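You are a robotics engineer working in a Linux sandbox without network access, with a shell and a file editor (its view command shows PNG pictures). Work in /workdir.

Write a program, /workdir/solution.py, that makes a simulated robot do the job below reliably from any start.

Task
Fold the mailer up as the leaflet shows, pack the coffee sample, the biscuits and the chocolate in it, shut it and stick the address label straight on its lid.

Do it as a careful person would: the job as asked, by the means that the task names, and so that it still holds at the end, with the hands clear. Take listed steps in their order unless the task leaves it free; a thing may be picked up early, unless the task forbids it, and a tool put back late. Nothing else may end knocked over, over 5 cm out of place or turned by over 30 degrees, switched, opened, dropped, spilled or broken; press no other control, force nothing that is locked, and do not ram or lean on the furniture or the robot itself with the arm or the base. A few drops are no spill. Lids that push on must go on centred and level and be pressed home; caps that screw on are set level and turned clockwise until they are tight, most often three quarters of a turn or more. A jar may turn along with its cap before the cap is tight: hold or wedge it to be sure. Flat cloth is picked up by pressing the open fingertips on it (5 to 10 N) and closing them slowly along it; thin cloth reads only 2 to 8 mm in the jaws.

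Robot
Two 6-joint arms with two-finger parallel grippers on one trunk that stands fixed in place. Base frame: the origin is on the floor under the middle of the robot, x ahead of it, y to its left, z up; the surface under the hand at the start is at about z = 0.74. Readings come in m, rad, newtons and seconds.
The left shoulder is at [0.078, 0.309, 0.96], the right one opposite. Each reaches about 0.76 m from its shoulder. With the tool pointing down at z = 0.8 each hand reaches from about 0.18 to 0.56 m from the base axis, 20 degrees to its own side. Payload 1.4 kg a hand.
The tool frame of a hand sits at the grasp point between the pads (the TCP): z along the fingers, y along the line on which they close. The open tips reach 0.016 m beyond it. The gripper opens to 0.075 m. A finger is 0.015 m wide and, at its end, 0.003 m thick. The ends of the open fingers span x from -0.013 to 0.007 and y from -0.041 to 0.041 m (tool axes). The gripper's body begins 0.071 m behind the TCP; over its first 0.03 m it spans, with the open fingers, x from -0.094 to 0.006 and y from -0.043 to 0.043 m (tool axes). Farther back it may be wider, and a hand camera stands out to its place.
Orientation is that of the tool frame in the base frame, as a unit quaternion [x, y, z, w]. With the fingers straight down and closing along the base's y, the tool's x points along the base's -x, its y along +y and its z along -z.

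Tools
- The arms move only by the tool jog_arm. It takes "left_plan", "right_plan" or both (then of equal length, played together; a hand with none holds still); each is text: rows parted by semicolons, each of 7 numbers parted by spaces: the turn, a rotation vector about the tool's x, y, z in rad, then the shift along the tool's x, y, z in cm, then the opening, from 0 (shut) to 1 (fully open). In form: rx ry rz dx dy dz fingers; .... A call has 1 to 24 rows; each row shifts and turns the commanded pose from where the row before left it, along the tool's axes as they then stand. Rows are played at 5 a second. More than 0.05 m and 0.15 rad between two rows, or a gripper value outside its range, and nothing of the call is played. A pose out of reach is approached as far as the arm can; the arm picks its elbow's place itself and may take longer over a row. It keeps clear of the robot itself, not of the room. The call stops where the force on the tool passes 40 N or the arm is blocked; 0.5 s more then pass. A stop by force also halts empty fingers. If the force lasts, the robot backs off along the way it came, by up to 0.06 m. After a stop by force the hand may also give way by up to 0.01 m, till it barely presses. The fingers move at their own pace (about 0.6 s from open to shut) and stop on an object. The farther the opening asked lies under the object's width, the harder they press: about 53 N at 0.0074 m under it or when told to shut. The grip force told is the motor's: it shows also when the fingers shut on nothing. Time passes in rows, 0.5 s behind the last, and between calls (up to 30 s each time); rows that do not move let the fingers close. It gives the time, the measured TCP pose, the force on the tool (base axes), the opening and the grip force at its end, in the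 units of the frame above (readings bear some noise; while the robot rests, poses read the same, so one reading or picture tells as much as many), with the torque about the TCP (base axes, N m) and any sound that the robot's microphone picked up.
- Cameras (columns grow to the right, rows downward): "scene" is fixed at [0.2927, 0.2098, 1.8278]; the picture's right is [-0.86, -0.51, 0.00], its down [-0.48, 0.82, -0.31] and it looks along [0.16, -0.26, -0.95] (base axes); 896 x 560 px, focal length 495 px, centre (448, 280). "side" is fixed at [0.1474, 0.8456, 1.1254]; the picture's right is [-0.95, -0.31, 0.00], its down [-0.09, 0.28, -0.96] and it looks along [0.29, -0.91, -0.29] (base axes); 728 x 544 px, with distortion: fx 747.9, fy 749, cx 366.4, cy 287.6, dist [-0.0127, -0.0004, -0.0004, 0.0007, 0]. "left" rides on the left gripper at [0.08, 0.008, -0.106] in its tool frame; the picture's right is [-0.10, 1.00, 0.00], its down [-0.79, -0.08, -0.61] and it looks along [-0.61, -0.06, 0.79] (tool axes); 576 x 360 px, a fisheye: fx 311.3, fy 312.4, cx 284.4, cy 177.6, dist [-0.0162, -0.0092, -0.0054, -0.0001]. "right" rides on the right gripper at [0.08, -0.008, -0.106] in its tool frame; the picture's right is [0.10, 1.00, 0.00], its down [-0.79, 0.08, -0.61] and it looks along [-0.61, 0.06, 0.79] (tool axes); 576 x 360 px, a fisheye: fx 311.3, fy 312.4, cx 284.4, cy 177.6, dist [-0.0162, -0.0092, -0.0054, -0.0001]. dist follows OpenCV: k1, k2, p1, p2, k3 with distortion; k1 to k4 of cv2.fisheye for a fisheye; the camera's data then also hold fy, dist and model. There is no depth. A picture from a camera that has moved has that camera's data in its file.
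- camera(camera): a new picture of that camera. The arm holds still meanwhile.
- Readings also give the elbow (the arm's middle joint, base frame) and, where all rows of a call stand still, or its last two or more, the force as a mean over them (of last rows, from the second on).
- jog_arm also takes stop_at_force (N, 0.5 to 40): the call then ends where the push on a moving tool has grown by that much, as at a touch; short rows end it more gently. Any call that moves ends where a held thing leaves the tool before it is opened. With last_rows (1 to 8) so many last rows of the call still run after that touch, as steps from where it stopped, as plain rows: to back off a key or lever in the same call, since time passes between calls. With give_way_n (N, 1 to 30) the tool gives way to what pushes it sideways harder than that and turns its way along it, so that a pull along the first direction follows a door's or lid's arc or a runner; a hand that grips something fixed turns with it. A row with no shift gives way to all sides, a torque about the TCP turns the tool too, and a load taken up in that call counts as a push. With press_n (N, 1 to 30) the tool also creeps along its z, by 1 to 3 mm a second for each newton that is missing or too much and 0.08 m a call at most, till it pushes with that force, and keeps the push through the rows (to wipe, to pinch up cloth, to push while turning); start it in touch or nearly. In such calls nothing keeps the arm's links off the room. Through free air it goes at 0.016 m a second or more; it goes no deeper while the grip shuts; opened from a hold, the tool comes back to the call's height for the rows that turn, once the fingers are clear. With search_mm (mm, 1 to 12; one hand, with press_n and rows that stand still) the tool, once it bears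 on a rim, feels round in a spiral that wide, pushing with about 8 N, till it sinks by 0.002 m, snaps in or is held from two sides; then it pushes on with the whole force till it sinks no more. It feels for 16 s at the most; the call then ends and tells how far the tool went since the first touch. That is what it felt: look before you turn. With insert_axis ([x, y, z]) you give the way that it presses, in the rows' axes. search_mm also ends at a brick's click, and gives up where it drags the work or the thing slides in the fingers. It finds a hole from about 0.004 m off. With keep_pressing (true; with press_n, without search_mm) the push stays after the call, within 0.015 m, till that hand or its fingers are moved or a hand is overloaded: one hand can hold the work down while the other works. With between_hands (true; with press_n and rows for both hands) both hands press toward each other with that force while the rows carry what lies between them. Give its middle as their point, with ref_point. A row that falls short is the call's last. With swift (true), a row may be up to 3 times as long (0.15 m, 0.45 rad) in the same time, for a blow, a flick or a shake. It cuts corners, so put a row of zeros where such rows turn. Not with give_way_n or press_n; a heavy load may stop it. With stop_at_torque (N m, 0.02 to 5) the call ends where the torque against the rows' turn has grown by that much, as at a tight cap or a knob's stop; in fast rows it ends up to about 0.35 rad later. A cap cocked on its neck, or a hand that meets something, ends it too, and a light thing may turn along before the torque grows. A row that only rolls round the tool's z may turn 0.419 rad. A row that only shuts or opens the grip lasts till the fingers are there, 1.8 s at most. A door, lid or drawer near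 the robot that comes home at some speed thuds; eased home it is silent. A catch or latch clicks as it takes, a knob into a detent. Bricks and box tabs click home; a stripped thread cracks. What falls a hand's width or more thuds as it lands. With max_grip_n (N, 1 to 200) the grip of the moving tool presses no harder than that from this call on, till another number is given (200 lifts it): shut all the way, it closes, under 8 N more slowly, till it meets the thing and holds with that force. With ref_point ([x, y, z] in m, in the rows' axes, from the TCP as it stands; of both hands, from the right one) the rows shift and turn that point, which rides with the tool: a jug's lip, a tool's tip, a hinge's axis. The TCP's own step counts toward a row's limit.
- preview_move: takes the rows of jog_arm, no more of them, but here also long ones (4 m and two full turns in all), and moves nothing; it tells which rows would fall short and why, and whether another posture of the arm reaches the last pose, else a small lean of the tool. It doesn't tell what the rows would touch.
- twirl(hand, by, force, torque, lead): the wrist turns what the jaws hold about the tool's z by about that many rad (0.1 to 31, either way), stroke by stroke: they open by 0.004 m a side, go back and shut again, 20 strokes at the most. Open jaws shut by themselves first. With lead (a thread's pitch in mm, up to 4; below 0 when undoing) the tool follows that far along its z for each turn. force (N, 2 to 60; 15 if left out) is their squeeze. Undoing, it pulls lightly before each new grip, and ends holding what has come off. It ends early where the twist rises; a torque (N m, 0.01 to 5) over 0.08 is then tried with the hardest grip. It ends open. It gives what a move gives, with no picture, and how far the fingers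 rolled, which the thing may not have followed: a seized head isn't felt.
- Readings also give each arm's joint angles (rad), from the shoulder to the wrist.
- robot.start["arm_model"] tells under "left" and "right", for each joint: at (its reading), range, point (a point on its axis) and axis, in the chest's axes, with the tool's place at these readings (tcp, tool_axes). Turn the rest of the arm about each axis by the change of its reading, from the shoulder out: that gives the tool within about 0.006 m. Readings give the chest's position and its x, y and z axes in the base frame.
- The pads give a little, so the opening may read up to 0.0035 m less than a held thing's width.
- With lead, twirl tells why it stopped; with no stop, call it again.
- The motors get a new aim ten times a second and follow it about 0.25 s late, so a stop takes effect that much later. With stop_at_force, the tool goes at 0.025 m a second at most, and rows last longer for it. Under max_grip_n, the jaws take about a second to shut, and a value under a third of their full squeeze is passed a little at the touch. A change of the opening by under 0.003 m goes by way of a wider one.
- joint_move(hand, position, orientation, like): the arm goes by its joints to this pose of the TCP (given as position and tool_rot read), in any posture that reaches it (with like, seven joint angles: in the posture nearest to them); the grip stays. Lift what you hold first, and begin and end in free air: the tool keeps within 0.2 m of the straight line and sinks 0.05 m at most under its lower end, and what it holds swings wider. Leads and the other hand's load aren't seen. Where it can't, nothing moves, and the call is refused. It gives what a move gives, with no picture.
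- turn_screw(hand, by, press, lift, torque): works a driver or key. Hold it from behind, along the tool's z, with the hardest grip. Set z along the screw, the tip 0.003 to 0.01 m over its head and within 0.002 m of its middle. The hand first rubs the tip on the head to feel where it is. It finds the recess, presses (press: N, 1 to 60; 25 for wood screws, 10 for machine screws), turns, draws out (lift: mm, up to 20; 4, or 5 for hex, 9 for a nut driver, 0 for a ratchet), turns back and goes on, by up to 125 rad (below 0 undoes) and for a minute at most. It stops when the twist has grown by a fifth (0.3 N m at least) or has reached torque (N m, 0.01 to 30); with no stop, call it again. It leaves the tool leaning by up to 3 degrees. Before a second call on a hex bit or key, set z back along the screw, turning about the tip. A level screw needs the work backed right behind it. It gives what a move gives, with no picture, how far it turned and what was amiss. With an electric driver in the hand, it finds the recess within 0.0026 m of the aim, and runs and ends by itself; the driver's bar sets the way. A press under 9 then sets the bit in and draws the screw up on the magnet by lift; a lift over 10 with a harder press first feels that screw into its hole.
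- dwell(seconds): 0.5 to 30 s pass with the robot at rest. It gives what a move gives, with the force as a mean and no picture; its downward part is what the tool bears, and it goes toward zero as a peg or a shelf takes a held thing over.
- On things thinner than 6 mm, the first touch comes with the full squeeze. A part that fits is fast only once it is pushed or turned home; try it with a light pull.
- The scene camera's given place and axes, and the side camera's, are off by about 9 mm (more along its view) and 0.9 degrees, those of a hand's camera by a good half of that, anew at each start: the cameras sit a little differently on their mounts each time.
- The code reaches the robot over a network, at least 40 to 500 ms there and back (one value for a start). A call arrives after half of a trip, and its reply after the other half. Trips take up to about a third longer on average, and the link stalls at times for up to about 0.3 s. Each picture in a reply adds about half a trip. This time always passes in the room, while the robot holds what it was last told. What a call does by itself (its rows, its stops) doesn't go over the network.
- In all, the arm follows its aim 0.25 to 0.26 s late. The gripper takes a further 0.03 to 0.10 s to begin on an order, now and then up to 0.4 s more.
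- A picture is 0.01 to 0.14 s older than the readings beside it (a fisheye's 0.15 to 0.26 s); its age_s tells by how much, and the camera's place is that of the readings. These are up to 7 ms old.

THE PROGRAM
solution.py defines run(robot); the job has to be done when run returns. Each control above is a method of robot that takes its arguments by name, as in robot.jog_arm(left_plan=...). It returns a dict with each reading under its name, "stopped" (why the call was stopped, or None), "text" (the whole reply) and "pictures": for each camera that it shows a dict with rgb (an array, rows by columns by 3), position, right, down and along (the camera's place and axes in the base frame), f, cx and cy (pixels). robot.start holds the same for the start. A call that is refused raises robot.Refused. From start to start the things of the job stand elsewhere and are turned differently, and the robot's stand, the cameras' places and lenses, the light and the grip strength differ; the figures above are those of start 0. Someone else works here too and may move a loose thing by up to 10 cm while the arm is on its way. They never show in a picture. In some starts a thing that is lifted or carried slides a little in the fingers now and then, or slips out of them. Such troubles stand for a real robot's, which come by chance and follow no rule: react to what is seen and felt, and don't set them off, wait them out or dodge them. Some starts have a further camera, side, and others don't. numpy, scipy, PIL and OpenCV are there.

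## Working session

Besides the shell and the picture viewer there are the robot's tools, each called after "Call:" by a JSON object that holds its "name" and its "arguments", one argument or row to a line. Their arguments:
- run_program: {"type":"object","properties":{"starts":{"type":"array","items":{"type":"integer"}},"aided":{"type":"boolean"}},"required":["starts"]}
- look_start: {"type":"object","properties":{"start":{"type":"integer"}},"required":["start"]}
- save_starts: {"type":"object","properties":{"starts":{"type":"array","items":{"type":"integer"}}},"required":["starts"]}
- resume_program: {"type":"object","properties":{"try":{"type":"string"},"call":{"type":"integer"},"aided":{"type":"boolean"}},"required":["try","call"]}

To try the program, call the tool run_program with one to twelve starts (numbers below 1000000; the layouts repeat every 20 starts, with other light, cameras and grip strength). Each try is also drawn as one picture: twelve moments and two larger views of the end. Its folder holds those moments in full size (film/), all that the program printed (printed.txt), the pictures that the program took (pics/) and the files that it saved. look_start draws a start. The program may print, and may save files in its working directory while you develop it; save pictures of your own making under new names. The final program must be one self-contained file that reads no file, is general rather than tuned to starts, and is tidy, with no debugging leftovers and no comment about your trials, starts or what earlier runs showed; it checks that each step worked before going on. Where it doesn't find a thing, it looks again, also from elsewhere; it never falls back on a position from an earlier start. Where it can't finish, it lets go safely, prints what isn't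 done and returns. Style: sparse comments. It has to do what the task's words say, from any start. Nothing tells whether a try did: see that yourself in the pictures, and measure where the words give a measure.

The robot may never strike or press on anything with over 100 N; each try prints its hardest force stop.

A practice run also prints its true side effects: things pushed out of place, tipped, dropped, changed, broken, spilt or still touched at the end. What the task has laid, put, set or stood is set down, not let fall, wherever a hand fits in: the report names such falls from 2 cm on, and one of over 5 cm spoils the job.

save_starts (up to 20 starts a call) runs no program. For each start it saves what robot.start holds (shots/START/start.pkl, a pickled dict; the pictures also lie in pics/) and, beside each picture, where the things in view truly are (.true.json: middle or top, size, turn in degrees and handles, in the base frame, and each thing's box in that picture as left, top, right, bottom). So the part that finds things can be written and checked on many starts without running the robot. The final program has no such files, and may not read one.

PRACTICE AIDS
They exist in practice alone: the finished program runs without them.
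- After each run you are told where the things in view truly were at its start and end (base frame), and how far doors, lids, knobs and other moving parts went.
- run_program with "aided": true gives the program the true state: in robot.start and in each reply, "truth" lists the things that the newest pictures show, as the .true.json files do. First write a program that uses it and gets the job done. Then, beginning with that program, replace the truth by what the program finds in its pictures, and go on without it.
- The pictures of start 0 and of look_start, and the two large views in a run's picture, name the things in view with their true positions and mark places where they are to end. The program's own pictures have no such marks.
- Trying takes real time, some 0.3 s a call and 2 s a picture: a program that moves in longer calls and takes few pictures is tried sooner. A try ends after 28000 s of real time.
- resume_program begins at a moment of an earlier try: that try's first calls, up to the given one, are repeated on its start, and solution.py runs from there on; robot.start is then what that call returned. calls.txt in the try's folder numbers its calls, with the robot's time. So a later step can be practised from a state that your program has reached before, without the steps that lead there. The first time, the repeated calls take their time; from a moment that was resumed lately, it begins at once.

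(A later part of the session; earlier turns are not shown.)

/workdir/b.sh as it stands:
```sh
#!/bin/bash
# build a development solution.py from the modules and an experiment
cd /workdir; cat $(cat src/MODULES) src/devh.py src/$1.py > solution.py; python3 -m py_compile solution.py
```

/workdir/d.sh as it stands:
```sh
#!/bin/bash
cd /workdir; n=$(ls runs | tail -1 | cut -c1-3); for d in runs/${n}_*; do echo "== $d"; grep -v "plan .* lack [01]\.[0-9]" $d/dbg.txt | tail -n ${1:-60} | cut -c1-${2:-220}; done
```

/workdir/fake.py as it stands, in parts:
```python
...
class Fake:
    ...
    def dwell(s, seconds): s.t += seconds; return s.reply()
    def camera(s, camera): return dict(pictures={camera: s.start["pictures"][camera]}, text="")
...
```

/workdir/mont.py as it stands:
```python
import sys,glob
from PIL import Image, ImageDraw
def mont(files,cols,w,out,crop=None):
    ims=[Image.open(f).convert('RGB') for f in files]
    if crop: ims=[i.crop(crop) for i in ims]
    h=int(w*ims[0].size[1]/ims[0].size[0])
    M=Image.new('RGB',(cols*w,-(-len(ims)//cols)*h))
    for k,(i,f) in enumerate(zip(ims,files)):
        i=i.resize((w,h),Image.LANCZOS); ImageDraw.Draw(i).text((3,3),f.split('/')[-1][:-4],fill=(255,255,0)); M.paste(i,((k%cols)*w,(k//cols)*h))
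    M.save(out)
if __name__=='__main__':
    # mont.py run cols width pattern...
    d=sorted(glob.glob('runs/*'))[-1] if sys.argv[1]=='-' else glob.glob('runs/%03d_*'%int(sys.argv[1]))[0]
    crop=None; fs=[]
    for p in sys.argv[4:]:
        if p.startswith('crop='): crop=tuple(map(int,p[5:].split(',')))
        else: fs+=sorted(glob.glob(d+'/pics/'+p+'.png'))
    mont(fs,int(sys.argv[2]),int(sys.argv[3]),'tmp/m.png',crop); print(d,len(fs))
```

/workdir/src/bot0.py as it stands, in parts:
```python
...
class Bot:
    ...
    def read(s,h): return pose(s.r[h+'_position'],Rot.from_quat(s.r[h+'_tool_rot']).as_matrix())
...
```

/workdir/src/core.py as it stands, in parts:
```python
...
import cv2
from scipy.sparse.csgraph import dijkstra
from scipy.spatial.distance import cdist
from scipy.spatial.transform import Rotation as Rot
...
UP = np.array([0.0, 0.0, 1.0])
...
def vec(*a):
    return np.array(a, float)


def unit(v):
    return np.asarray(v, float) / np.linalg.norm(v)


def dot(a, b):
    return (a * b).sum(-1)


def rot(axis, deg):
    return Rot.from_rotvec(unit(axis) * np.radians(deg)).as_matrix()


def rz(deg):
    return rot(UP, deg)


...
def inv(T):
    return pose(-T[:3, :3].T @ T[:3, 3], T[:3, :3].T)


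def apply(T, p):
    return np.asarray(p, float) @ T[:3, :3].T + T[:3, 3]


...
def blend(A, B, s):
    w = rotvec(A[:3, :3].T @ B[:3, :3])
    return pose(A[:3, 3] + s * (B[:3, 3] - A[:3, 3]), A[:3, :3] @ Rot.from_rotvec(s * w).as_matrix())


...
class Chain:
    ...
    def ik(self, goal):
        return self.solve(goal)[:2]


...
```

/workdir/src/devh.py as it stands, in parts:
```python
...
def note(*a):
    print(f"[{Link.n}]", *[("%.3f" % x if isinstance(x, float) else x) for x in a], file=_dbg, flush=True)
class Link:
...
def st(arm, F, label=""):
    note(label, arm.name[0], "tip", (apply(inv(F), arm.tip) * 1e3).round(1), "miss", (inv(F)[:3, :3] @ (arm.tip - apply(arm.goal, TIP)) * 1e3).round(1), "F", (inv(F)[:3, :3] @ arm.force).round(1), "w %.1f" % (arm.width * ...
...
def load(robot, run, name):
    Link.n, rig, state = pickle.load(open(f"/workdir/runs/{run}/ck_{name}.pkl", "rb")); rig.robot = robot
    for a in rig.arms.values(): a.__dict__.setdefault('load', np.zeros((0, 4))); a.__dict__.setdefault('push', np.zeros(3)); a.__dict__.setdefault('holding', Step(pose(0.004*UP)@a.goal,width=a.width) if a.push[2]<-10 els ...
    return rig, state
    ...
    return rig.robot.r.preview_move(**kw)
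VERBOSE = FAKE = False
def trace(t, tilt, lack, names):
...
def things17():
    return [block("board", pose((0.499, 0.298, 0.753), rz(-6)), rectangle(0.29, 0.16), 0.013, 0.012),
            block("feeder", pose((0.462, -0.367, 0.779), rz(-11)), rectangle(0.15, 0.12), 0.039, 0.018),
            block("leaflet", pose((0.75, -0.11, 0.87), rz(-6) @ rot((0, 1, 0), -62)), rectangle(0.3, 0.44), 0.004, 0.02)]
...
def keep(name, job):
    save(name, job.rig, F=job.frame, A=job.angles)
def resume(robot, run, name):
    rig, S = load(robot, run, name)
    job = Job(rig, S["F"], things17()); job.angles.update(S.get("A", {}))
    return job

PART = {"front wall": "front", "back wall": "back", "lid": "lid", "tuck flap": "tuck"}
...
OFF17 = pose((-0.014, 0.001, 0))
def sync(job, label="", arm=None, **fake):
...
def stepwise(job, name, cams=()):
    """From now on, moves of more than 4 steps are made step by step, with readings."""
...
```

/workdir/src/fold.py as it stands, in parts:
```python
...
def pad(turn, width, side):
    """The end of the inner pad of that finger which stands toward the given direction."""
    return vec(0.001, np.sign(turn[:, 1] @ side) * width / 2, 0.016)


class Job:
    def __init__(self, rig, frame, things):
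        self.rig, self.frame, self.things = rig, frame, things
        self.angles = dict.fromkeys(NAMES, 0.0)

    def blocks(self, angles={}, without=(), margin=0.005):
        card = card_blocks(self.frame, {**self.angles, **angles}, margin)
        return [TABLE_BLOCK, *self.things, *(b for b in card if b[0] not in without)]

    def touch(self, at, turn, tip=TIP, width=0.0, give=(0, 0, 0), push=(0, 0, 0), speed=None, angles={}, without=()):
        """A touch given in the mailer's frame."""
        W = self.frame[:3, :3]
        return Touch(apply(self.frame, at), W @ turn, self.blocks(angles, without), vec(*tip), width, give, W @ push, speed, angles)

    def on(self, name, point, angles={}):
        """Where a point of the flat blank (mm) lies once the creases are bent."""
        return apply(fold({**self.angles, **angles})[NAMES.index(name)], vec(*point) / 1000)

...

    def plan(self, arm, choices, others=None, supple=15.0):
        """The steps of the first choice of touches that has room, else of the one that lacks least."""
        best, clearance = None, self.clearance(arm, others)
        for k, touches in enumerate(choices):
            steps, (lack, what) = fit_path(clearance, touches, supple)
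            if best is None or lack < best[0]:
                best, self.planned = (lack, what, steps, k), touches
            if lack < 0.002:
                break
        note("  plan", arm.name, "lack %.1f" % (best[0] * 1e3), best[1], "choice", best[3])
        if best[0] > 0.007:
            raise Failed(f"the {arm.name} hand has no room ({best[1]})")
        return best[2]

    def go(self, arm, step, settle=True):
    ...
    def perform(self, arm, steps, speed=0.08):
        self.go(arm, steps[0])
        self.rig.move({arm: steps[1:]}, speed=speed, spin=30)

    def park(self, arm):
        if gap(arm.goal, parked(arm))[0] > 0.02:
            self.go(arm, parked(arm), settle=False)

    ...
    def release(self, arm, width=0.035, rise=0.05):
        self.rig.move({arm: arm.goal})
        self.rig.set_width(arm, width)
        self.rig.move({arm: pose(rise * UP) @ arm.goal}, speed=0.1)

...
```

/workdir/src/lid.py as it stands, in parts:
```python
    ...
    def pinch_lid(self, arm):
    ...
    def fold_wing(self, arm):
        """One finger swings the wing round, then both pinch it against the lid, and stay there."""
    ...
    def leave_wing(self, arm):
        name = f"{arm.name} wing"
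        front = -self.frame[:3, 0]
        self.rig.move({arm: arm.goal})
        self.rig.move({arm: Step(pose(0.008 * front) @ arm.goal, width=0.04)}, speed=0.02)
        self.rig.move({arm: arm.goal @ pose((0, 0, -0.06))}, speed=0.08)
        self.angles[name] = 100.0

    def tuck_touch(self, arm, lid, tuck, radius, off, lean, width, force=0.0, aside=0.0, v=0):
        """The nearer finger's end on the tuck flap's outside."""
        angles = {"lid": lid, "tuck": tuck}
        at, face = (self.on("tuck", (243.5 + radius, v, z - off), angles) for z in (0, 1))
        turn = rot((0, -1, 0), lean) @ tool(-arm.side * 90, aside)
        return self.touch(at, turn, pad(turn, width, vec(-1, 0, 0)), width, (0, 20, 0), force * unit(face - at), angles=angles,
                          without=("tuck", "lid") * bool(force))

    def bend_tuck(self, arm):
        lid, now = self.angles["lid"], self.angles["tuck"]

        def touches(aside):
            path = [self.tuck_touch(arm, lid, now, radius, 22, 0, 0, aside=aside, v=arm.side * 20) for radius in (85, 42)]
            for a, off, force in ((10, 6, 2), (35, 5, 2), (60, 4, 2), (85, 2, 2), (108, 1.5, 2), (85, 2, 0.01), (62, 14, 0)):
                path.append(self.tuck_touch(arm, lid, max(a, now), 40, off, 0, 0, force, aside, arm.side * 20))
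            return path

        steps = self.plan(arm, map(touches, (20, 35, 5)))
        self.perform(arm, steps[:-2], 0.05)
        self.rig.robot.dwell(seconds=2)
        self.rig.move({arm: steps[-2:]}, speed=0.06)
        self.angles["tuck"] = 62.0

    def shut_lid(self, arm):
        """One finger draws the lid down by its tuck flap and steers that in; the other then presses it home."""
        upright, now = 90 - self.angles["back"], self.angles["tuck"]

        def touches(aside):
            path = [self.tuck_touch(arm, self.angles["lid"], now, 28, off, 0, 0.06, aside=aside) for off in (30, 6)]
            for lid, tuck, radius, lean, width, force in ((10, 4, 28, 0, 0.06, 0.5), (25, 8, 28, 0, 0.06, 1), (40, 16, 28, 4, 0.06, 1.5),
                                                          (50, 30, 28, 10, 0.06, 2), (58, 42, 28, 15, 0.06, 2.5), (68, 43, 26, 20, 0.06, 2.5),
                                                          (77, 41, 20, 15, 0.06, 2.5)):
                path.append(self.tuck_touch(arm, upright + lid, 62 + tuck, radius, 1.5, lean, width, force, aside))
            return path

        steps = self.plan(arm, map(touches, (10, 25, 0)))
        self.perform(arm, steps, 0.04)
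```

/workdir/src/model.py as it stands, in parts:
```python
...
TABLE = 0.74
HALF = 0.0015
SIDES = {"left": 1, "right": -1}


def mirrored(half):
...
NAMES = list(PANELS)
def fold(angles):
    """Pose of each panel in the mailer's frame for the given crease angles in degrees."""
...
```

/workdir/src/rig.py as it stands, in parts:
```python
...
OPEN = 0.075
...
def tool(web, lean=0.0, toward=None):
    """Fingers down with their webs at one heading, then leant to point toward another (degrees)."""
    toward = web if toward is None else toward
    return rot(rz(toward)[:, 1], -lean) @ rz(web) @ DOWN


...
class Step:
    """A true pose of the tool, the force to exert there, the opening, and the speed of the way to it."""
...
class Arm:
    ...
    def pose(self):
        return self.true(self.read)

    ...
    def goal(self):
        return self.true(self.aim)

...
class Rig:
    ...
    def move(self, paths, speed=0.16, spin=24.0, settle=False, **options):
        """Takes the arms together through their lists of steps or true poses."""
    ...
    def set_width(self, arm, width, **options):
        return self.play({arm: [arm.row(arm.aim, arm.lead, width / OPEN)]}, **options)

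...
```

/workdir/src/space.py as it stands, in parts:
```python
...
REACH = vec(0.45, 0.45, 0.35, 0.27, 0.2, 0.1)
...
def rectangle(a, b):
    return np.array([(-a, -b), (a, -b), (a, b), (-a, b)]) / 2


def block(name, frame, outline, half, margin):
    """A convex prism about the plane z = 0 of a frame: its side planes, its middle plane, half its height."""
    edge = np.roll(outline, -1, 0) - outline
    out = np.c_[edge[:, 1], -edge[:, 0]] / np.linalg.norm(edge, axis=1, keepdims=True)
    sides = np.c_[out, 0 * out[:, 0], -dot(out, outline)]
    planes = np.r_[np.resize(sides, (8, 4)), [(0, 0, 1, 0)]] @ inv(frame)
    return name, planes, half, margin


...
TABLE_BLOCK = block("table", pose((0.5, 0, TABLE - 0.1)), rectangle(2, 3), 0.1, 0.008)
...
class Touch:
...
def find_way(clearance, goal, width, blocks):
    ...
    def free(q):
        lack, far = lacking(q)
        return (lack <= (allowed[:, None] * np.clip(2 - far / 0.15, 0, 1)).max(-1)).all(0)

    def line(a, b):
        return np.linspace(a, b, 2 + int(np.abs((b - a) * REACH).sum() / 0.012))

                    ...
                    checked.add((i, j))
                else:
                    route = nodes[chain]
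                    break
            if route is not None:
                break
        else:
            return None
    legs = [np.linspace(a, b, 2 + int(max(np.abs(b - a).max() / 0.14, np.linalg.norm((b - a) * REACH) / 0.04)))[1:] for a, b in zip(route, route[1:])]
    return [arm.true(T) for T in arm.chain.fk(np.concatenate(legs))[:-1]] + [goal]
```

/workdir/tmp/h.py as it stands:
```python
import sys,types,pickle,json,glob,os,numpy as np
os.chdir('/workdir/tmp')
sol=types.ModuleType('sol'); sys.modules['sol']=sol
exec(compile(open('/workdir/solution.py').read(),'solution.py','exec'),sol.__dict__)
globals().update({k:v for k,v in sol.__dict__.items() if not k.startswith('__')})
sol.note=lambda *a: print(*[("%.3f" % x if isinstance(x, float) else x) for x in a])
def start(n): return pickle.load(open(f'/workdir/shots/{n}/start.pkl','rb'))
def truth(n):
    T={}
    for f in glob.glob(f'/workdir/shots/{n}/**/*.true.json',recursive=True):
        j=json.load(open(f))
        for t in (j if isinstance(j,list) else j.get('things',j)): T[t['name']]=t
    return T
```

View /workdir/tmp/m.png

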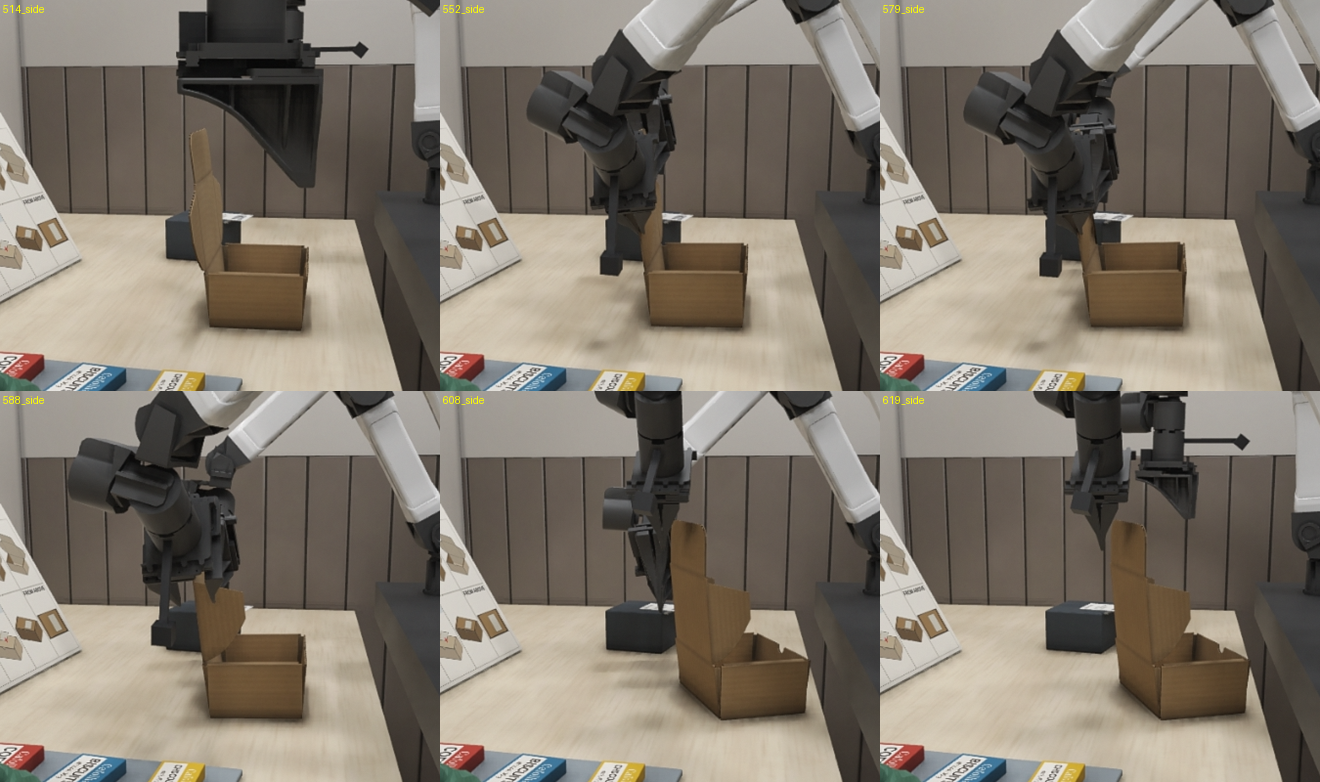

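```bash
cd /workdir; python3 - <<'E'
f=open('src/lid.py').read()
old=f[f.index("    def bend_tuck"):f.index("    def shut_lid")]
new='''    def bend_tuck(self, arm):
        """Takes the tuck flap from above and turns it about its crease."""
        lid, now = self.angles["lid"], self.angles["tuck"]

        def touches(aside, to):
            def at(angles, back=0, **kw):
                turn = fold({**self.angles, **angles})[NAMES.index("tuck"), :3, :3] @ rot((0, 1, 0), 90) @ tool(-arm.side * 90, aside)
                return self.touch(self.on("tuck", (270, arm.side * 10, 0), angles) - back * turn[:, 2], turn, angles=angles, **kw)

            path = [at({}, back, width=0.04) for back in (0.06, 0)]
            for share in np.linspace(0, 1, 6):
                angles = {"lid": lid - 8 * share, "tuck": now + share * (to - now)}
                path.append(at(angles, push=-5 * fold({**self.angles, **angles})[NAMES.index("lid"), :3, 0], without=("tuck",)))
            return path + [at({"lid": lid, "tuck": 0.5 * to}, back, width=w, without=("tuck",)) for back, w in ((0, 0), (0, 0.03), (0.055, 0.03))]

        steps = self.plan(arm, (touches(aside, to) for to in (90, 80, 70) for aside in (0, 20, 35)))
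        self.perform(arm, steps[:2])
        self.rig.set_width(arm, 0)
        note("  pinched", arm.width, self.planned[-4].angles)
        self.rig.move({arm: steps[2:-3]}, speed=0.06, spin=30)
        self.rig.robot.dwell(seconds=2)
        self.rig.move({arm: steps[-3]}, speed=0.06, spin=30)
        self.rig.set_width(arm, 0.03)
        self.rig.move({arm: steps[-1]}, speed=0.08)
        self.angles["tuck"] = 1.1 * self.planned[-1].angles["tuck"]

'''
f=f.replace(old,new)
open('src/lid.py','w').write(f)
f=open('src/fold.py').read()
f=f.replace('''        self.angles = dict.fromkeys(NAMES, 0.0)
''','''        self.angles, self.packs = dict.fromkeys(NAMES, 0.0), {}
''')
f=f.replace('''        return [TABLE_BLOCK, *self.things, *(b for b in card if b[0] not in without)]''','''        packs = [block(name, T, rectangle(*PACKS[name][:2]), PACKS[name][2] / 2, margin) for name, T in self.packs.items()]
        return [TABLE_BLOCK, *(b for b in self.things + card + packs if b[0] not in without)]''')
open('src/fold.py','w').write(f)
m=open('src/model.py').read()
m=m.replace('''SIDES = {"left": 1, "right": -1}
''','''SIDES = {"left": 1, "right": -1}
PACKS = {"coffee sample": (0.1, 0.056, 0.017), "biscuits": (0.09, 0.052, 0.016), "chocolate": (0.085, 0.045, 0.016)}
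''')
open('src/model.py','w').write(m)
d=open('src/devh.py').read()
d=d.replace('''block("board", pose((0.499, 0.298, 0.753), rz(-6)), rectangle(0.29, 0.16), 0.013, 0.012)''','''block("board", pose((0.499, 0.298, 0.744), rz(-6)), rectangle(0.29, 0.16), 0.004, 0.006)''')
d=d.replace('''job.angles.update(S.get("A", {}))
''','''job.angles.update(S.get("A", {}))
    job.packs = S.get("P", {n: pose(p, rz(a)) for n, p, a in (("coffee sample", (0.579, 0.289, 0.7565), 88), ("biscuits", (0.485, 0.303, 0.756), 79), ("chocolate", (0.393, 0.306, 0.756), 87))})
''')
d=d.replace("A=job.angles)","A=job.angles, P=job.packs)")
d+='''def sync_packs(job, label=""):
    if FAKE: return
    job.rig.robot.camera(camera="scene")
    for n in PACKS:
        t = Link.truth.get(n)
        if t: job.packs[n] = OFF17 @ pose(t["centre"], rz(t["yaw"]))
    note(label, *[(n[:4], Link.truth[n]["centre"], Link.truth[n]["yaw"], Link.truth[n]["tilt"]) for n in PACKS if n in Link.truth], Link.truth.get("mailer", {}).get("centre"))
'''
open('src/devh.py','w').write(d)
E
cat > src/pack.py <<'E'

    def touch_at(self, frame, at, turn, **kw):
        """A touch given in another frame than the mailer's."""
        T = inv(self.frame) @ frame
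        return self.touch(apply(T, at), T[:3, :3] @ turn, **kw)

    def plan_packing(self, arm, name, bed):
        """Steps that take a pack across its width, and steps that lay it on the bed in the mailer."""
        size = PACKS[name]
        width, failure = min(size[1] + 0.022, OPEN), None
        for lean in (0, 15, 30):
            def touches(frame, web, heights, give):
                low = 0.0035 + 0.007 * np.sin(np.radians(lean)) - size[2] / 2
                return [self.touch_at(frame, (low + z) * UP, tool(web, lean), width=width, give=give, without=(name, "floor")) for z in heights]

            try:
                take = self.plan(arm, (touches(self.packs[name], web, (0.035, 0), (6, 0, 0)) for web in (0, 180)), supple=1, limit=0.002)
                width = size[1] + 0.012
                lay = self.plan(arm, (touches(bed, web, (TABLE + 0.11 - bed[2, 3], 0.008, 0), (0, 0, 0)) for web in (180, 0)), limit=0.004)
                return take, lay
            except Failed as e:
                failure = e
        raise failure

    def draw_pack(self, arm, name):
        """Hooks both fingertips behind a pack that lies too far off and draws it nearer."""
        size, frame, base = PACKS[name], self.packs[name], arm.chain.point[0]
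        frame = frame @ pose(size[2] / 2 * UP, rz(90 * np.sign(frame[:3, 1] @ (frame[:3, 3] - base))))
        way = max(np.linalg.norm((frame[:3, 3] - base)[:2]) - 0.46, 0.02)

        def touches(lean, depth):
            behind = size[1] / 2 + depth * np.tan(np.radians(lean))
            path = [(behind + 0.6 * depth, 0.03), (behind + 0.6 * depth, -depth), (behind - way, -depth), (behind - way + 0.008, 0.02)]
            return [self.touch_at(frame, (x, 0, z), tool(0, lean), tip=(0.0065, 0, 0.016), width=0.05, without=(name,)) for x, z in path]

        steps = self.plan(arm, (touches(*c) for c in ((25, 0.009), (35, 0.009), (45, 0.009), (53, 0.007), (55, 0.004))))
        self.go(arm, steps[0])
        self.rig.move({arm: steps[1]}, speed=0.05, settle=True)
        self.rig.move({arm: steps[2:]}, speed=0.06)
        self.packs[name] = pose(-way * frame[:3, 0]) @ self.packs[name]

    def stow(self, arm, name, height):
        rig, size = self.rig, PACKS[name]
        bed = self.frame @ pose((0.008, 0, HALF + height + size[2] / 2), rz(90))
        take, lay = self.plan_packing(arm, name, bed)
        self.go(arm, take[0])
        rig.move({arm: take[1]}, speed=0.06, settle=True)
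        rig.set_width(arm, 0)
        note("  gripped", arm.width)
        held = inv(arm.goal) @ self.packs.pop(name)
        arm.load = np.c_[apply(held, [(x * (size[0] / 2 - 0.01), y * (size[1] / 2 - 0.01), 0) for x in (-1, 0, 1) for y in (-1, 1)]), [0.012] * 6]
        rig.move({arm: pose(0.035 * UP) @ arm.goal}, speed=0.08, carrying=True)
        self.go(arm, lay[0].pose)
        arm.load = arm.load[:0]
        rig.move({arm: [Step(lay[1].pose), Step(lay[2].pose, -2 * UP, speed=0.015)]}, speed=0.07, settle=True)
        st(arm, self.frame, "laid")
        rig.set_width(arm, lay[2].width)
        rig.move({arm: lay[0]}, speed=0.1)
        self.packs[name] = bed
E
python3 - <<'E'
f=open('/workdir/src/fold.py').read()
f=f.replace("others=None, supple=15.0):","others=None, supple=15.0, limit=0.007):").replace("if best[0] > 0.007:","if best[0] > limit:")
open('/workdir/src/fold.py','w').write(f)
E
echo "src/core.py src/model.py src/rig.py src/space.py src/calib.py src/fold.py src/pack.py src/lid.py" > src/MODULES
cat > src/x2.py <<'E'
def main(robot):
    job=resume(robot,'063_start17','box'); rig=job.rig
    L,R=rig.left,rig.right
    h=0
    for n in ('chocolate','biscuits','coffee sample'):
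        if n[1]=='o':
            job.draw_pack(L,n); job.park(L); sync_packs(job,'drawn')
        job.stow(L,n,h); h+=PACKS[n][2]
    job.park(L); sync_packs(job)
    sync(job)
    keep('packed',job)
    job.pinch_lid(R)
    job.fold_wing(L)
    job.release(R,0.03,0.0); rig.move({R:R.goal@pose((0,0,-0.06))})
    job.fold_wing(R)
    job.leave_wing(L)
    job.leave_wing(R); job.park(R)
    sync(job,'wings',L)
    keep('wings',job)
    job.bend_tuck(L)
    sync(job,'tuck',L)
    keep('tuck',job)
    if FAKE: job.shut_lid(L)
E
./b.sh x2; python3 fake.py | tail -22 | cut -c1-200
```

```text
  plan left lack 0.0  choice 0
  plan left lack 11.3 right wing choice 0
  plan left lack 0.0  choice 0
  plan left lack 12.3 tuck choice 0
  plan left lack 0.0  choice 0
  plan left lack 12.8 tuck choice 0
robot time 0 s, cpu 0 sTraceback (most recent call last):
  File "/workdir/fake.py", line 43, in <module>
    try: sol.main(fake)
         ~~~~~~~~^^^^^^
  File "solution.py", line 1489, in main
    job.stow(L,n,h); h+=PACKS[n][2]
    ~~~~~~~~^^^^^^^
  File "solution.py", line 1253, in stow
    take, lay = self.plan_packing(arm, name, bed)
                ~~~~~~~~~~~~~~~~~^^^^^^^^^^^^^^^^
  File "solution.py", line 1231, in plan_packing
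    raise failure
  File "solution.py", line 1227, in plan_packing
    lay = self.plan(arm, (touches(bed, web, (TABLE + 0.11 - bed[2, 3], 0.008, 0), (0, 0, 0)) for web in (180, 0)), limit=0.004)
  File "solution.py", line 952, in plan
    raise Failed(f"the {arm.name} hand has no room ({best[1]})")
sol.Failed: the left hand has no room (tuck)
```

```bash
cd /workdir; sed -i 's/0.008, 0), (0, 0, 0)) for web in (180, 0)), limit=0.004)/0.008, 0), (4, 0, 4)) for web in (180, 0)), supple=1, limit=0.004)/; s/pose((0.008, 0, HALF + height/pose((0, 0, HALF + height/' src/pack.py; ./b.sh x2; python3 fake.py | tail -32 | cut -c1-200
```

```text
  plan left lack 0.0  choice 0
  plan left lack 6.5 right top choice 0
  plan left lack 0.0  choice 0
  plan left lack 0.0  choice 0
  gripped 0.000
laid l tip [-0.   0.   6.8] miss [-0.  0.  0.] F [0. 0. 0.] w 0.0
  plan left lack 0.0  choice 0
  plan left lack 0.0  choice 0
robot time 19 s, cpu 124 sTraceback (most recent call last):
  File "/workdir/fake.py", line 43, in <module>
    try: sol.main(fake)
         ~~~~~~~~^^^^^^
  File "solution.py", line 1489, in main
    job.stow(L,n,h); h+=PACKS[n][2]
    ~~~~~~~~^^^^^^^
  File "solution.py", line 1254, in stow
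    self.go(arm, take[0])
    ~~~~~~~^^^^^^^^^^^^^^
  File "solution.py", line 961, in go
    raise Failed(f"the {arm.name} hand has no free way")
sol.Failed: the left hand has no free way
```

```bash
cd /workdir; python3 - <<'E'
s=open('src/space.py').read()
old=s[s.index("    def line(a, b):"):s.index("    legs = [np.linspace")]
new='''    def advance(a, b):
        """The farthest point that is reached on the line from a to b."""
        line = np.linspace(a, b, 2 + int(np.abs((b - a) * REACH).sum() / 0.012))
        for k in range(0, len(line), 16):
            ok = free(line[k:k + 16])
            if not ok.all():
                return line[max(0, k + ok.argmin() - 2)]
        return b

    trees, route = ([[qs[0]]], [[qs[1]]]), list(qs) if np.allclose(advance(*qs), qs[1]) else None
    for k in range(0 if route else 500):
        size, T = rng.random() * min(0.5 + k / 40, 1.3), blend(*ends, rng.choice([k % 2, k % 2, 0.25, 0.5, 0.75]))
        T = pose(T[:3, 3] + size * rng.normal((-0.02, arm.side * 0.03, 0.1), 0.07), Rot.from_rotvec(size * rng.normal(0, 0.2, 3)).as_matrix() @ T[:3, :3])
        q, halves = np.clip(arm.chain.ik(T)[0], arm.chain.lo + 0.1, arm.chain.hi - 0.1), [None, None]
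        for side in (k % 2, 1 - k % 2):
            branch = min(trees[side], key=lambda b: np.linalg.norm((b[-1] - q) * REACH) + 0.01 * len(b))
            q = advance(branch[-1], q)
            halves[side] = branch + [q]
            if not np.allclose(q, branch[-1]):
                trees[side].append(halves[side])
        if np.allclose(halves[0][-1], halves[1][-1]):
            nodes, route = halves[0] + halves[1][-2::-1], [qs[0]]
            while len(nodes) > 1:
                far = next(j for j in range(len(nodes) - 1, 0, -1) if j == 1 or np.allclose(advance(nodes[0], nodes[j]), nodes[j]))
                nodes = nodes[far:]
                route.append(nodes[0])
            break
    if route is None:
        return None
    note("   way", len(route), k if len(route) > 2 else 0) if len(route) > 2 else None
'''
s=s.replace(old,new)
open('src/space.py','w').write(s)
c=open('src/core.py').read().replace("from scipy.sparse.csgraph import dijkstra\n","")
open('src/core.py','w').write(c)
E
./b.sh x2; python3 fake.py | tail -52 | grep -v "lack 0.0  choice 0"| cut -c1-200
```

```text
  plan left lack 6.5 right top choice 0
  gripped 0.000
   way 3 11
laid l tip [-0.   0.   6.8] miss [ 0. -0.  0.] F [0. 0. 0.] w 0.0
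   way 3 22
  gripped 0.000
   way 4 17
laid l tip [-0.  0. 21.] miss [-0.  0. -0.] F [0. 0. 0.] w 0.0
  plan left lack 0.0  choice 1
   way 4 26
  gripped 0.000
   way 4 33
laid l tip [-0.  0. 37.] miss [ 0.  0. -0.] F [0. 0. 0.] w 0.0
   way 3 21
  pinched 0.000
  plan left lack 1.6 tuck choice 0
  wing pinched 0.000
   way 3 0
  wing pinched 0.000
  plan left lack 54.5 reach choice 2
robot time 129 s, cpu 11 sTraceback (most recent call last):
  File "/workdir/fake.py", line 43, in <module>
    try: sol.main(fake)
         ~~~~~~~~^^^^^^
  File "solution.py", line 1495, in main
    job.bend_tuck(L)
    ~~~~~~~~~~~~~^^^
  File "solution.py", line 1335, in bend_tuck
    steps = self.plan(arm, (touches(aside, to) for to in (90, 80, 70) for aside in (0, 20, 35)))
  File "solution.py", line 946, in plan
    raise Failed(f"the {arm.name} hand has no room ({best[1]})")
sol.Failed: the left hand has no room (reach)
```

```bash
cd /workdir; sed -i 's/for to in (90, 80, 70) for aside in (0, 20, 35)/for to in (95, 85, 75) for aside in (35, 45, 55)/' src/lid.py; ./b.sh x2; python3 fake.py | tail -4 | cut -c1-200
```

```text
  pinched 0.000 {'lid': np.float64(-8.4), 'tuck': np.float64(95.0)}
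  plan left lack 0.0  choice 1
   way 4 4
robot time 155 s, cpu 12 s
```

Call:
{"name": "resume_program", "arguments": {
  "try": "063_start17",
  "call": 453,
  "aided": true
}}

```text
start 17: the program ran to its end; ended at 983 s after 279 calls; force stops 0; side effects: none; picture: runs/065_start17/film.png
truly, at the start (base frame, m): mailer middle [0.341, -0.033, 0.741], turned -101.0 degrees; coffee sample middle [0.593, 0.288, 0.756], turned 88.0 degrees; mailer inside top [0.345, -0.034, 0.743], turned -101.0 degrees; biscuits middle [0.499, 0.302, 0.756], turned 79.0 degrees; chocolate middle [0.407, 0.305, 0.756], turned 87.0 degrees; address label middle [0.436, -0.362, 0.815], turned -101.0 degrees; mailer right outer wall middle [0.317, -0.16, 0.741], turned to -0.0 degrees (shut 90.0, open 0.0); mailer right wall top middle [0.309, -0.198, 0.741], turned to 0.0 degrees (shut 90.0, open 0.0); mailer right front ear middle [0.228, -0.13, 0.741], turned to -0.0 degrees (shut 90.0, open 0.0); mailer right back ear middle [0.41, -0.165, 0.741], turned to 0.0 degrees (shut 90.0, open 0.0); mailer front wall middle [0.249, -0.015, 0.741], turned to 0.0 degrees (shut 90.0, open 0.0); mailer back wall middle [0.434, -0.051, 0.741], turned to -0.0 degrees (shut 90.0, open 0.0); mailer right inner wall middle [0.302, -0.235, 0.741], turned to 0.0 degrees (shut 90.0, open 0.0); mailer right lid wing middle [0.504, -0.176, 0.741], turned to 0.0 degrees (shut 90.0, open 0.0); mailer left outer wall middle [0.366, 0.093, 0.741], turned to -0.0 degrees (shut 90.0, open 0.0); mailer lid middle [0.525, -0.069, 0.741], turned to -0.0 degrees (shut 90.0, open 0.0)
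truly, at the end (base frame, m): mailer middle [0.354, -0.041, 0.741], turned -92.0 degrees; coffee sample middle [0.35, -0.034, 0.783], turned -92.0 degrees; mailer inside top [0.358, -0.041, 0.743], turned -92.0 degrees; biscuits middle [0.352, -0.034, 0.767], turned -92.0 degrees; chocolate middle [0.35, -0.036, 0.751], turned -92.0 degrees; address label middle [0.436, -0.362, 0.815], turned -101.0 degrees; mailer tuck flap middle [0.413, -0.042, 0.95], turned to 46.8 degrees (shut 90.0, open 0.0); mailer left lid wing middle [0.404, 0.034, 0.872], turned to 103.4 degrees (shut 90.0, open 0.0); mailer lid middle [0.427, -0.043, 0.869], turned to 0.5 degrees (shut 90.0, open 0.0); mailer right lid wing middle [0.399, -0.118, 0.872], turned to 103.0 degrees (shut 90.0, open 0.0); mailer left wall top middle [0.356, 0.05, 0.813], turned to 80.5 degrees (shut 90.0, open 0.0); mailer left back ear middle [0.393, 0.048, 0.779], turned to 89.7 degrees (shut 90.0, open 0.0); mailer left inner wall middle [0.356, 0.046, 0.779], turned to 98.8 degrees (shut 90.0, open 0.0); mailer left outer wall middle [0.356, 0.053, 0.777], turned to 89.6 degrees (shut 90.0, open 0.0); mailer back wall middle [0.417, -0.042, 0.777], turned to 83.2 degrees (shut 90.0, open 0.0); mailer left front ear middle [0.32, 0.051, 0.778], turned to 89.5 degrees (shut 90.0, open 0.0)
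truly, parts that move: mailer right outer wall turns from 90 (shut) to 0 (open) degrees: -0 at the start, -0 to 89.6 on the way, 89.6 at the end; mailer right wall top turns from 90 (shut) to 0 (open) degrees: 0 at the start, 0 to 80.7 on the way, 80.7 at the end; mailer right front ear turns from 90 (shut) to 0 (open) degrees: -0 at the start, -0 to 89.5 on the way, 89.5 at the end; mailer right back ear turns from 90 (shut) to 0 (open) degrees: 0 at the start, 0 to 89.7 on the way, 89.7 at the end; mailer front wall turns from 90 (shut) to 0 (open) degrees: 0 at the start, 0 to 84.6 on the way, 84.6 at the end; mailer back wall turns from 90 (shut) to 0 (open) degrees: -0 at the start, -0 to 83.7 on the way, 83.2 at the end; mailer right inner wall turns from 90 (shut) to 0 (open) degrees: 0 at the start, 0 to 98.7 on the way, 98.7 at the end; mailer right lid wing turns from 90 (shut) to 0 (open) degrees: 0 at the start, 0 to 172 on the way, 103 at the end
```

```bash
cd /workdir; sed -i 's/grep -v "plan .\* lack \[01\]\\.\[0-9\]"/grep -v "plan .* lack [01]\\.[0-9]\\|  way "/' d.sh; ./d.sh 30 250
```

```text
== runs/065_start17
[453]   plan left lack 6.5 right top choice 0
[471]   gripped 0.044
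[489] laid l tip [-2.4  0.7  8.5] miss [-2.4  0.7  1.7] F [0.5 0.5 9.8] w 44.0
[517]   gripped 0.049
[541] laid l tip [ 0.6  0.5 23. ] miss [0.6 0.5 2. ] F [ 3.5 -4.9  6.2] w 48.6
[572] drawn ('coff', [0.539, 0.29, 0.756], 88.0, 0) ('bisc', [0.346, -0.038, 0.767], -90.0, 0) ('choc', [0.346, -0.039, 0.751], -91.0, 0) [0.349, -0.043, 0.741]
[594]   gripped 0.054
[618] laid l tip [-0.2  1.2 36.7] miss [-0.2  1.2 -0.3] F [ 2.4 -4.   6.1] w 54.0
[625]  ('coff', [0.345, -0.037, 0.783], -90.0, 0) ('bisc', [0.347, -0.037, 0.767], -90.0, 0) ('choc', [0.346, -0.039, 0.751], -91.0, 0) [0.349, -0.043, 0.741]
[627]  [0.349, -0.043, 0.741] 0.000 0 Rbackear=90 Rfrontear=90 Rinner=99 Router=90 Rtop=81
[627] CHECKPOINT packed
[649]   pinched 0.002
[665]   wing pinched 0.004
[687] STOPPED stopped in row 19 (right hand): the held thing left the tool; the commanded pose is now the measured one
[691]   wing pinched 0.004
[710] wings [0.354, -0.04, 0.741] -2.000 0 back=83 Lbackear=90 Lfrontear=90 Linner=99 Louter=90 Ltop=80 Lwing=103 Rwing=103
[710] CHECKPOINT wings
[720]   pinched 0.002 {'lid': np.float64(-8.1), 'tuck': np.float64(95.0)}
[732] tuck [0.354, -0.041, 0.741] -2.000 0 back=83 Lbackear=90 Lfrontear=90 Linner=99 Louter=90 Ltop=80 Lwing=103 Rwing=103 tuck=47
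[732] CHECKPOINT tuck
```

```bash
cd /workdir; python3 - <<'E'
f=open('src/lid.py').read()
old=f[f.index("    def tuck_touch"):f.index("    def bend_tuck")]
f=f.replace(old,"")
old=f[f.index("    def shut_lid"):]
new='''    def shut_lid(self, arm):
        """One finger draws the lid down by its tuck flap and steers that in; the other then presses it home."""
        upright, now = 90 - self.angles["back"], self.angles["tuck"]

        def touches(aside):
            def on(name, u, off, lid, tuck, lean, width, force):
                angles = {"lid": upright + lid, "tuck": tuck}
                at, face = (self.on(name, (u, 0, z - off), angles) for z in (0, 1))
                turn = rot((0, -1, 0), lean) @ tool(-arm.side * 90, aside)
                tip = pad(turn, width, vec(-1 if name == "tuck" else 1, 0, 0)) + vec(0.005, 0, 0)
                return self.touch(at, turn, tip, width, push=force * unit(face - at), angles=angles, without=("tuck", "lid") * bool(force))

            path = [on("tuck", 283, off, self.angles["lid"] - upright, now, 0, 0.058, 0) for off in (30, 8)]
            for lid, tuck, off, lean, force in ((10, 54, 3, 0, 0.3), (25, 62, 2, 0, 0.6), (40, 75, 2, 4, 1), (50, 92, 2, 10, 1.5),
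                                                (58, 106, 2, 17, 2), (66, 106, 2, 23, 2)):
                path.append(on("tuck", 283, off, lid, max(tuck, now), lean, 0.058, force))
            for lid, u, lean, width, force in ((69, 195, 17, 0.066, 1), (74, 200, 5, 0.075, 1.5), (82, 206, 0, 0.075, 2), (90, 208, 0, 0.075, 4)):
                path.append(on("lid", u, 1.5, lid, 90, lean, width, force))
            return path + [on("lid", 208, 40, 90, 90, 0, 0.075, 0)]

        steps = self.plan(arm, map(touches, (10, 20, 30)))
        self.perform(arm, steps, 0.04)
'''
f=f.replace(old,new)
open('src/lid.py','w').write(f)
E
cat > src/x2.py <<'E'
def main(robot):
    job=resume(robot,'065_start17','tuck'); rig=job.rig
    L,R=rig.left,rig.right
    stepwise(job,('lid','tuck','back','front'),('side',))
    job.shut_lid(L)
    robot.dwell(seconds=5)
    sync(job,'shut',L)
    job.park(L)
    sync(job,'shut')
    keep('shut',job)
E
./b.sh x2; python3 fake.py | tail -4 | cut -c1-200
```

```text
  plan left lack 66.2 reach choice 2
robot time 0 s, cpu 1 sTraceback (most recent call last):
  File "/workdir/fake.py", line 43, in <module>
    try: sol.main(fake)
         ~~~~~~~~^^^^^^
  File "solution.py", line 1480, in main
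    job.shut_lid(L)
    ~~~~~~~~~~~~^^^
  File "solution.py", line 1358, in shut_lid
    steps = self.plan(arm, map(touches, (10, 20, 30)))
  File "solution.py", line 946, in plan
    raise Failed(f"the {arm.name} hand has no room ({best[1]})")
sol.Failed: the left hand has no room (reach)
```

Call:
{"name": "resume_program", "arguments": {
  "try": "065_start17",
  "call": 732,
  "aided": true
}}

```text
start 17: the program ran to its end; ended at 984 s after 0 calls; force stops 0; side effects: gift box flap is still touched; picture: runs/066_start17/film.png
truly, at the start (base frame, m): mailer middle [0.341, -0.033, 0.741], turned -101.0 degrees; coffee sample middle [0.593, 0.288, 0.756], turned 88.0 degrees; mailer inside top [0.345, -0.034, 0.743], turned -101.0 degrees; biscuits middle [0.499, 0.302, 0.756], turned 79.0 degrees; chocolate middle [0.407, 0.305, 0.756], turned 87.0 degrees; address label middle [0.436, -0.362, 0.815], turned -101.0 degrees; mailer right outer wall middle [0.317, -0.16, 0.741], turned to -0.0 degrees (shut 90.0, open 0.0); mailer right wall top middle [0.309, -0.198, 0.741], turned to 0.0 degrees (shut 90.0, open 0.0); mailer right front ear middle [0.228, -0.13, 0.741], turned to -0.0 degrees (shut 90.0, open 0.0); mailer right back ear middle [0.41, -0.165, 0.741], turned to 0.0 degrees (shut 90.0, open 0.0); mailer front wall middle [0.249, -0.015, 0.741], turned to 0.0 degrees (shut 90.0, open 0.0); mailer back wall middle [0.434, -0.051, 0.741], turned to -0.0 degrees (shut 90.0, open 0.0); mailer right inner wall middle [0.302, -0.235, 0.741], turned to 0.0 degrees (shut 90.0, open 0.0); mailer right lid wing middle [0.504, -0.176, 0.741], turned to 0.0 degrees (shut 90.0, open 0.0); mailer left outer wall middle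 [0.366, 0.093, 0.741], turned to -0.0 degrees (shut 90.0, open 0.0); mailer lid middle [0.525, -0.069, 0.741], turned to -0.0 degrees (shut 90.0, open 0.0)
truly, at the end (base frame, m): mailer middle [0.355, -0.041, 0.741], turned -90.0 degrees; coffee sample middle [0.35, -0.033, 0.783], turned -89.0 degrees; mailer inside top [0.359, -0.041, 0.743], turned -90.0 degrees; biscuits middle [0.351, -0.033, 0.767], turned -91.0 degrees; chocolate middle [0.35, -0.035, 0.751], turned -91.0 degrees; address label middle [0.436, -0.362, 0.815], turned -101.0 degrees; mailer tuck flap middle [0.41, -0.041, 0.951], turned to 43.7 degrees (shut 90.0, open 0.0); mailer left lid wing middle [0.401, 0.035, 0.871], turned to 103.2 degrees (shut 90.0, open 0.0); mailer lid middle [0.426, -0.041, 0.869], turned to 2.4 degrees (shut 90.0, open 0.0); mailer left wall top middle [0.355, 0.049, 0.813], turned to 80.5 degrees (shut 90.0, open 0.0); mailer right lid wing middle [0.4, -0.117, 0.871], turned to 102.9 degrees (shut 90.0, open 0.0); mailer left back ear middle [0.392, 0.049, 0.779], turned to 89.7 degrees (shut 90.0, open 0.0); mailer left inner wall middle [0.355, 0.046, 0.779], turned to 98.8 degrees (shut 90.0, open 0.0); mailer left outer wall middle [0.355, 0.053, 0.777], turned to 89.6 degrees (shut 90.0, open 0.0); mailer back wall middle [0.418, -0.041, 0.777], turned to 83.3 degrees (shut 90.0, open 0.0); mailer left front ear middle [0.319, 0.049, 0.778], turned to 89.5 degrees (shut 90.0, open 0.0)
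truly, parts that move: mailer right outer wall turns from 90 (shut) to 0 (open) degrees: -0 at the start, -0 to 89.6 on the way, 89.6 at the end; mailer right wall top turns from 90 (shut) to 0 (open) degrees: 0 at the start, 0 to 80.7 on the way, 80.7 at the end; mailer right front ear turns from 90 (shut) to 0 (open) degrees: -0 at the start, -0 to 89.5 on the way, 89.5 at the end; mailer right back ear turns from 90 (shut) to 0 (open) degrees: 0 at the start, 0 to 89.7 on the way, 89.7 at the end; mailer front wall turns from 90 (shut) to 0 (open) degrees: 0 at the start, 0 to 84.6 on the way, 84.6 at the end; mailer back wall turns from 90 (shut) to 0 (open) degrees: -0 at the start, -0 to 83.7 on the way, 83.3 at the end; mailer right inner wall turns from 90 (shut) to 0 (open) degrees: 0 at the start, 0 to 98.7 on the way, 98.7 at the end; mailer right lid wing turns from 90 (shut) to 0 (open) degrees: 0 at the start, 0 to 172 on the way, 102.9 at the end
CRASH
```

```bash
cd /workdir; ./d.sh 30 200;  python3 mont.py - 5 280 '*side' crop=250,140,550,420
```

```text
== runs/066_start17
[732]   plan left lack 66.2 reach choice 2
[732] Traceback (most recent call last):
  File "solution.py", line 1411, in run
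    try: main(Link(robot))
         ~~~~^^^^^^^^^^^^^
  File "solution.py", line 1480, in main
    job.shut_lid(L)
    ~~~~~~~~~~~~^^^
  File "solution.py", line 1358, in shut_lid
    steps = self.plan(arm, map(touches, (10, 20, 30)))
  File "solution.py", line 946, in plan
    raise Failed(f"the {arm.name} hand has no room ({best[1]})")
sol.Failed: the left hand has no room (reach)

runs/066_start17 1
```

View /workdir/tmp/m.png

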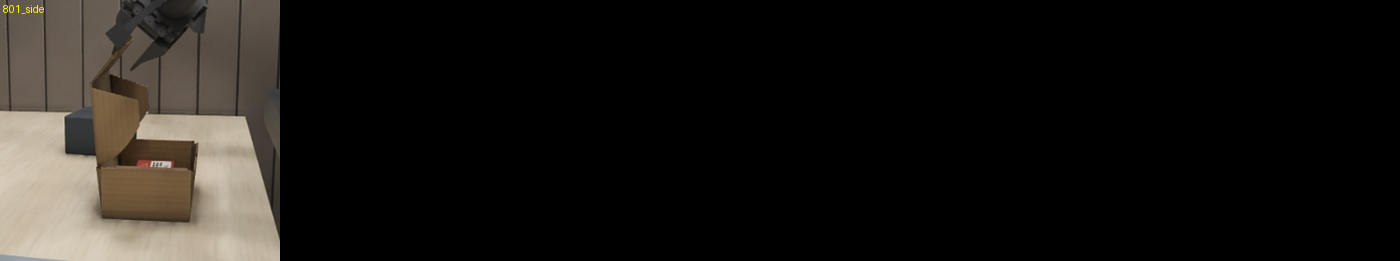

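```bash
cd /workdir; python3 - <<'E'
f=open('src/lid.py').read()
f=f.replace("turn = rot((0, -1, 0), lean) @ tool(-arm.side * 90, aside)\n                tip","turn = rot((0, -1, 0), lean) @ tool(-arm.side * 90, np.interp(lid, (0, 58), (aside, aside / 3)))\n                tip")
f=f.replace("map(touches, (10, 20, 30)))\n        self.perform(arm, steps, 0.04)","map(touches, (30, 40, 48)))\n        self.perform(arm, steps, 0.04)")
f=f.replace("(0.055, 0.03))]","(0.08, 0.03))]")
open('src/lid.py','w').write(f)
E
sed -i 's/    stepwise/    rig.move({L:L.goal@pose((0,0,-0.025))})\n    stepwise/' src/x2.py
./b.sh x2; python3 fake.py | tail -4 | cut -c1-200
```

```text
  plan left lack 45.5 tuck choice 1
robot time 1 s, cpu 1 sTraceback (most recent call last):
  File "/workdir/fake.py", line 43, in <module>
    try: sol.main(fake)
         ~~~~~~~~^^^^^^
  File "solution.py", line 1481, in main
    job.shut_lid(L)
    ~~~~~~~~~~~~^^^
  File "solution.py", line 1358, in shut_lid
    steps = self.plan(arm, map(touches, (30, 40, 48)))
  File "solution.py", line 946, in plan
    raise Failed(f"the {arm.name} hand has no room ({best[1]})")
sol.Failed: the left hand has no room (tuck)
```

```bash
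cd /workdir; sed -i 's/^VERBOSE = FAKE = False/VERBOSE = bool(os.environ.get("V")); FAKE = False/' src/devh.py; ./b.sh x2; V=1 python3 fake.py 2>&1| grep key | sed -n 14,26p | cut -c1-200; python3 - <<'E'
import sys; sys.path.insert(0,'/workdir/tmp')
from h import *
n,rig,S=pickle.load(open('/workdir/runs/065_start17/ck_tuck.pkl','rb')); print(S['A'])
E
```

```text
     key [ 0.33  -0.04   0.852] tilt [0 0 0] {'tuck': 45.5}
     key [ 0.33  -0.04   0.814] tilt [0 0 0] {}
     key [ 0.333 -0.04   0.824] tilt [0 0 0] {}
     key [ 0.341 -0.04   0.833] tilt [0 0 0] {}
     key [ 0.347 -0.04   0.837] tilt [0 0 0] {}
     key [ 0.296 -0.038  0.819] tilt [0 0 0] {}
     key [ 0.299 -0.039  0.835] tilt [0 0 0] {}
     key [ 0.295 -0.038  0.855] tilt [0 0 0] {}
     key [ 0.298 -0.039  0.884] tilt [0 0 0] {}
     key [ 0.32  -0.039  0.919] tilt [0 0 0] {}
     key [ 0.354 -0.04   0.944] tilt [0 0 0] {}
     key [ 0.4   -0.042  0.96 ] tilt [0 0 0] {}
     key [ 0.417 -0.043  0.974] tilt [0 0 0] {'reach': 17.6}
{'floor': 0.0, 'front': 84.6, 'back': 83.2, 'lid': 0.5, 'tuck': 46.8, 'left front ear': 89.5, 'left back ear': 89.7, 'left outer': 89.6, 'left top': 80.5, 'left inner': 98.8, 'left wing': 103.4, 'right front ear': 89.5, 'right back ear': 89.5, 'right outer': 89.6, 'right top': 80.7, 'right inner': 98.7, 'right wing': 103.0}
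```

```bash
cd /workdir; python3 - <<'E'
s=open('src/space.py').read()
s=s.replace("sides = np.c_[out, 0 * out[:, 0], -dot(out, outline)]\n","sides = np.c_[out, 0 * out[:, 0], -dot(out, outline)][np.argsort(-dot(edge, edge))]\n")
open('src/space.py','w').write(s)
E
./b.sh x2; python3 fake.py | tail -4 | cut -c1-200
```

```text
  plan left lack 0.0  choice 2
   way 3 0
   way 3 20
robot time 24 s, cpu 3 s
```

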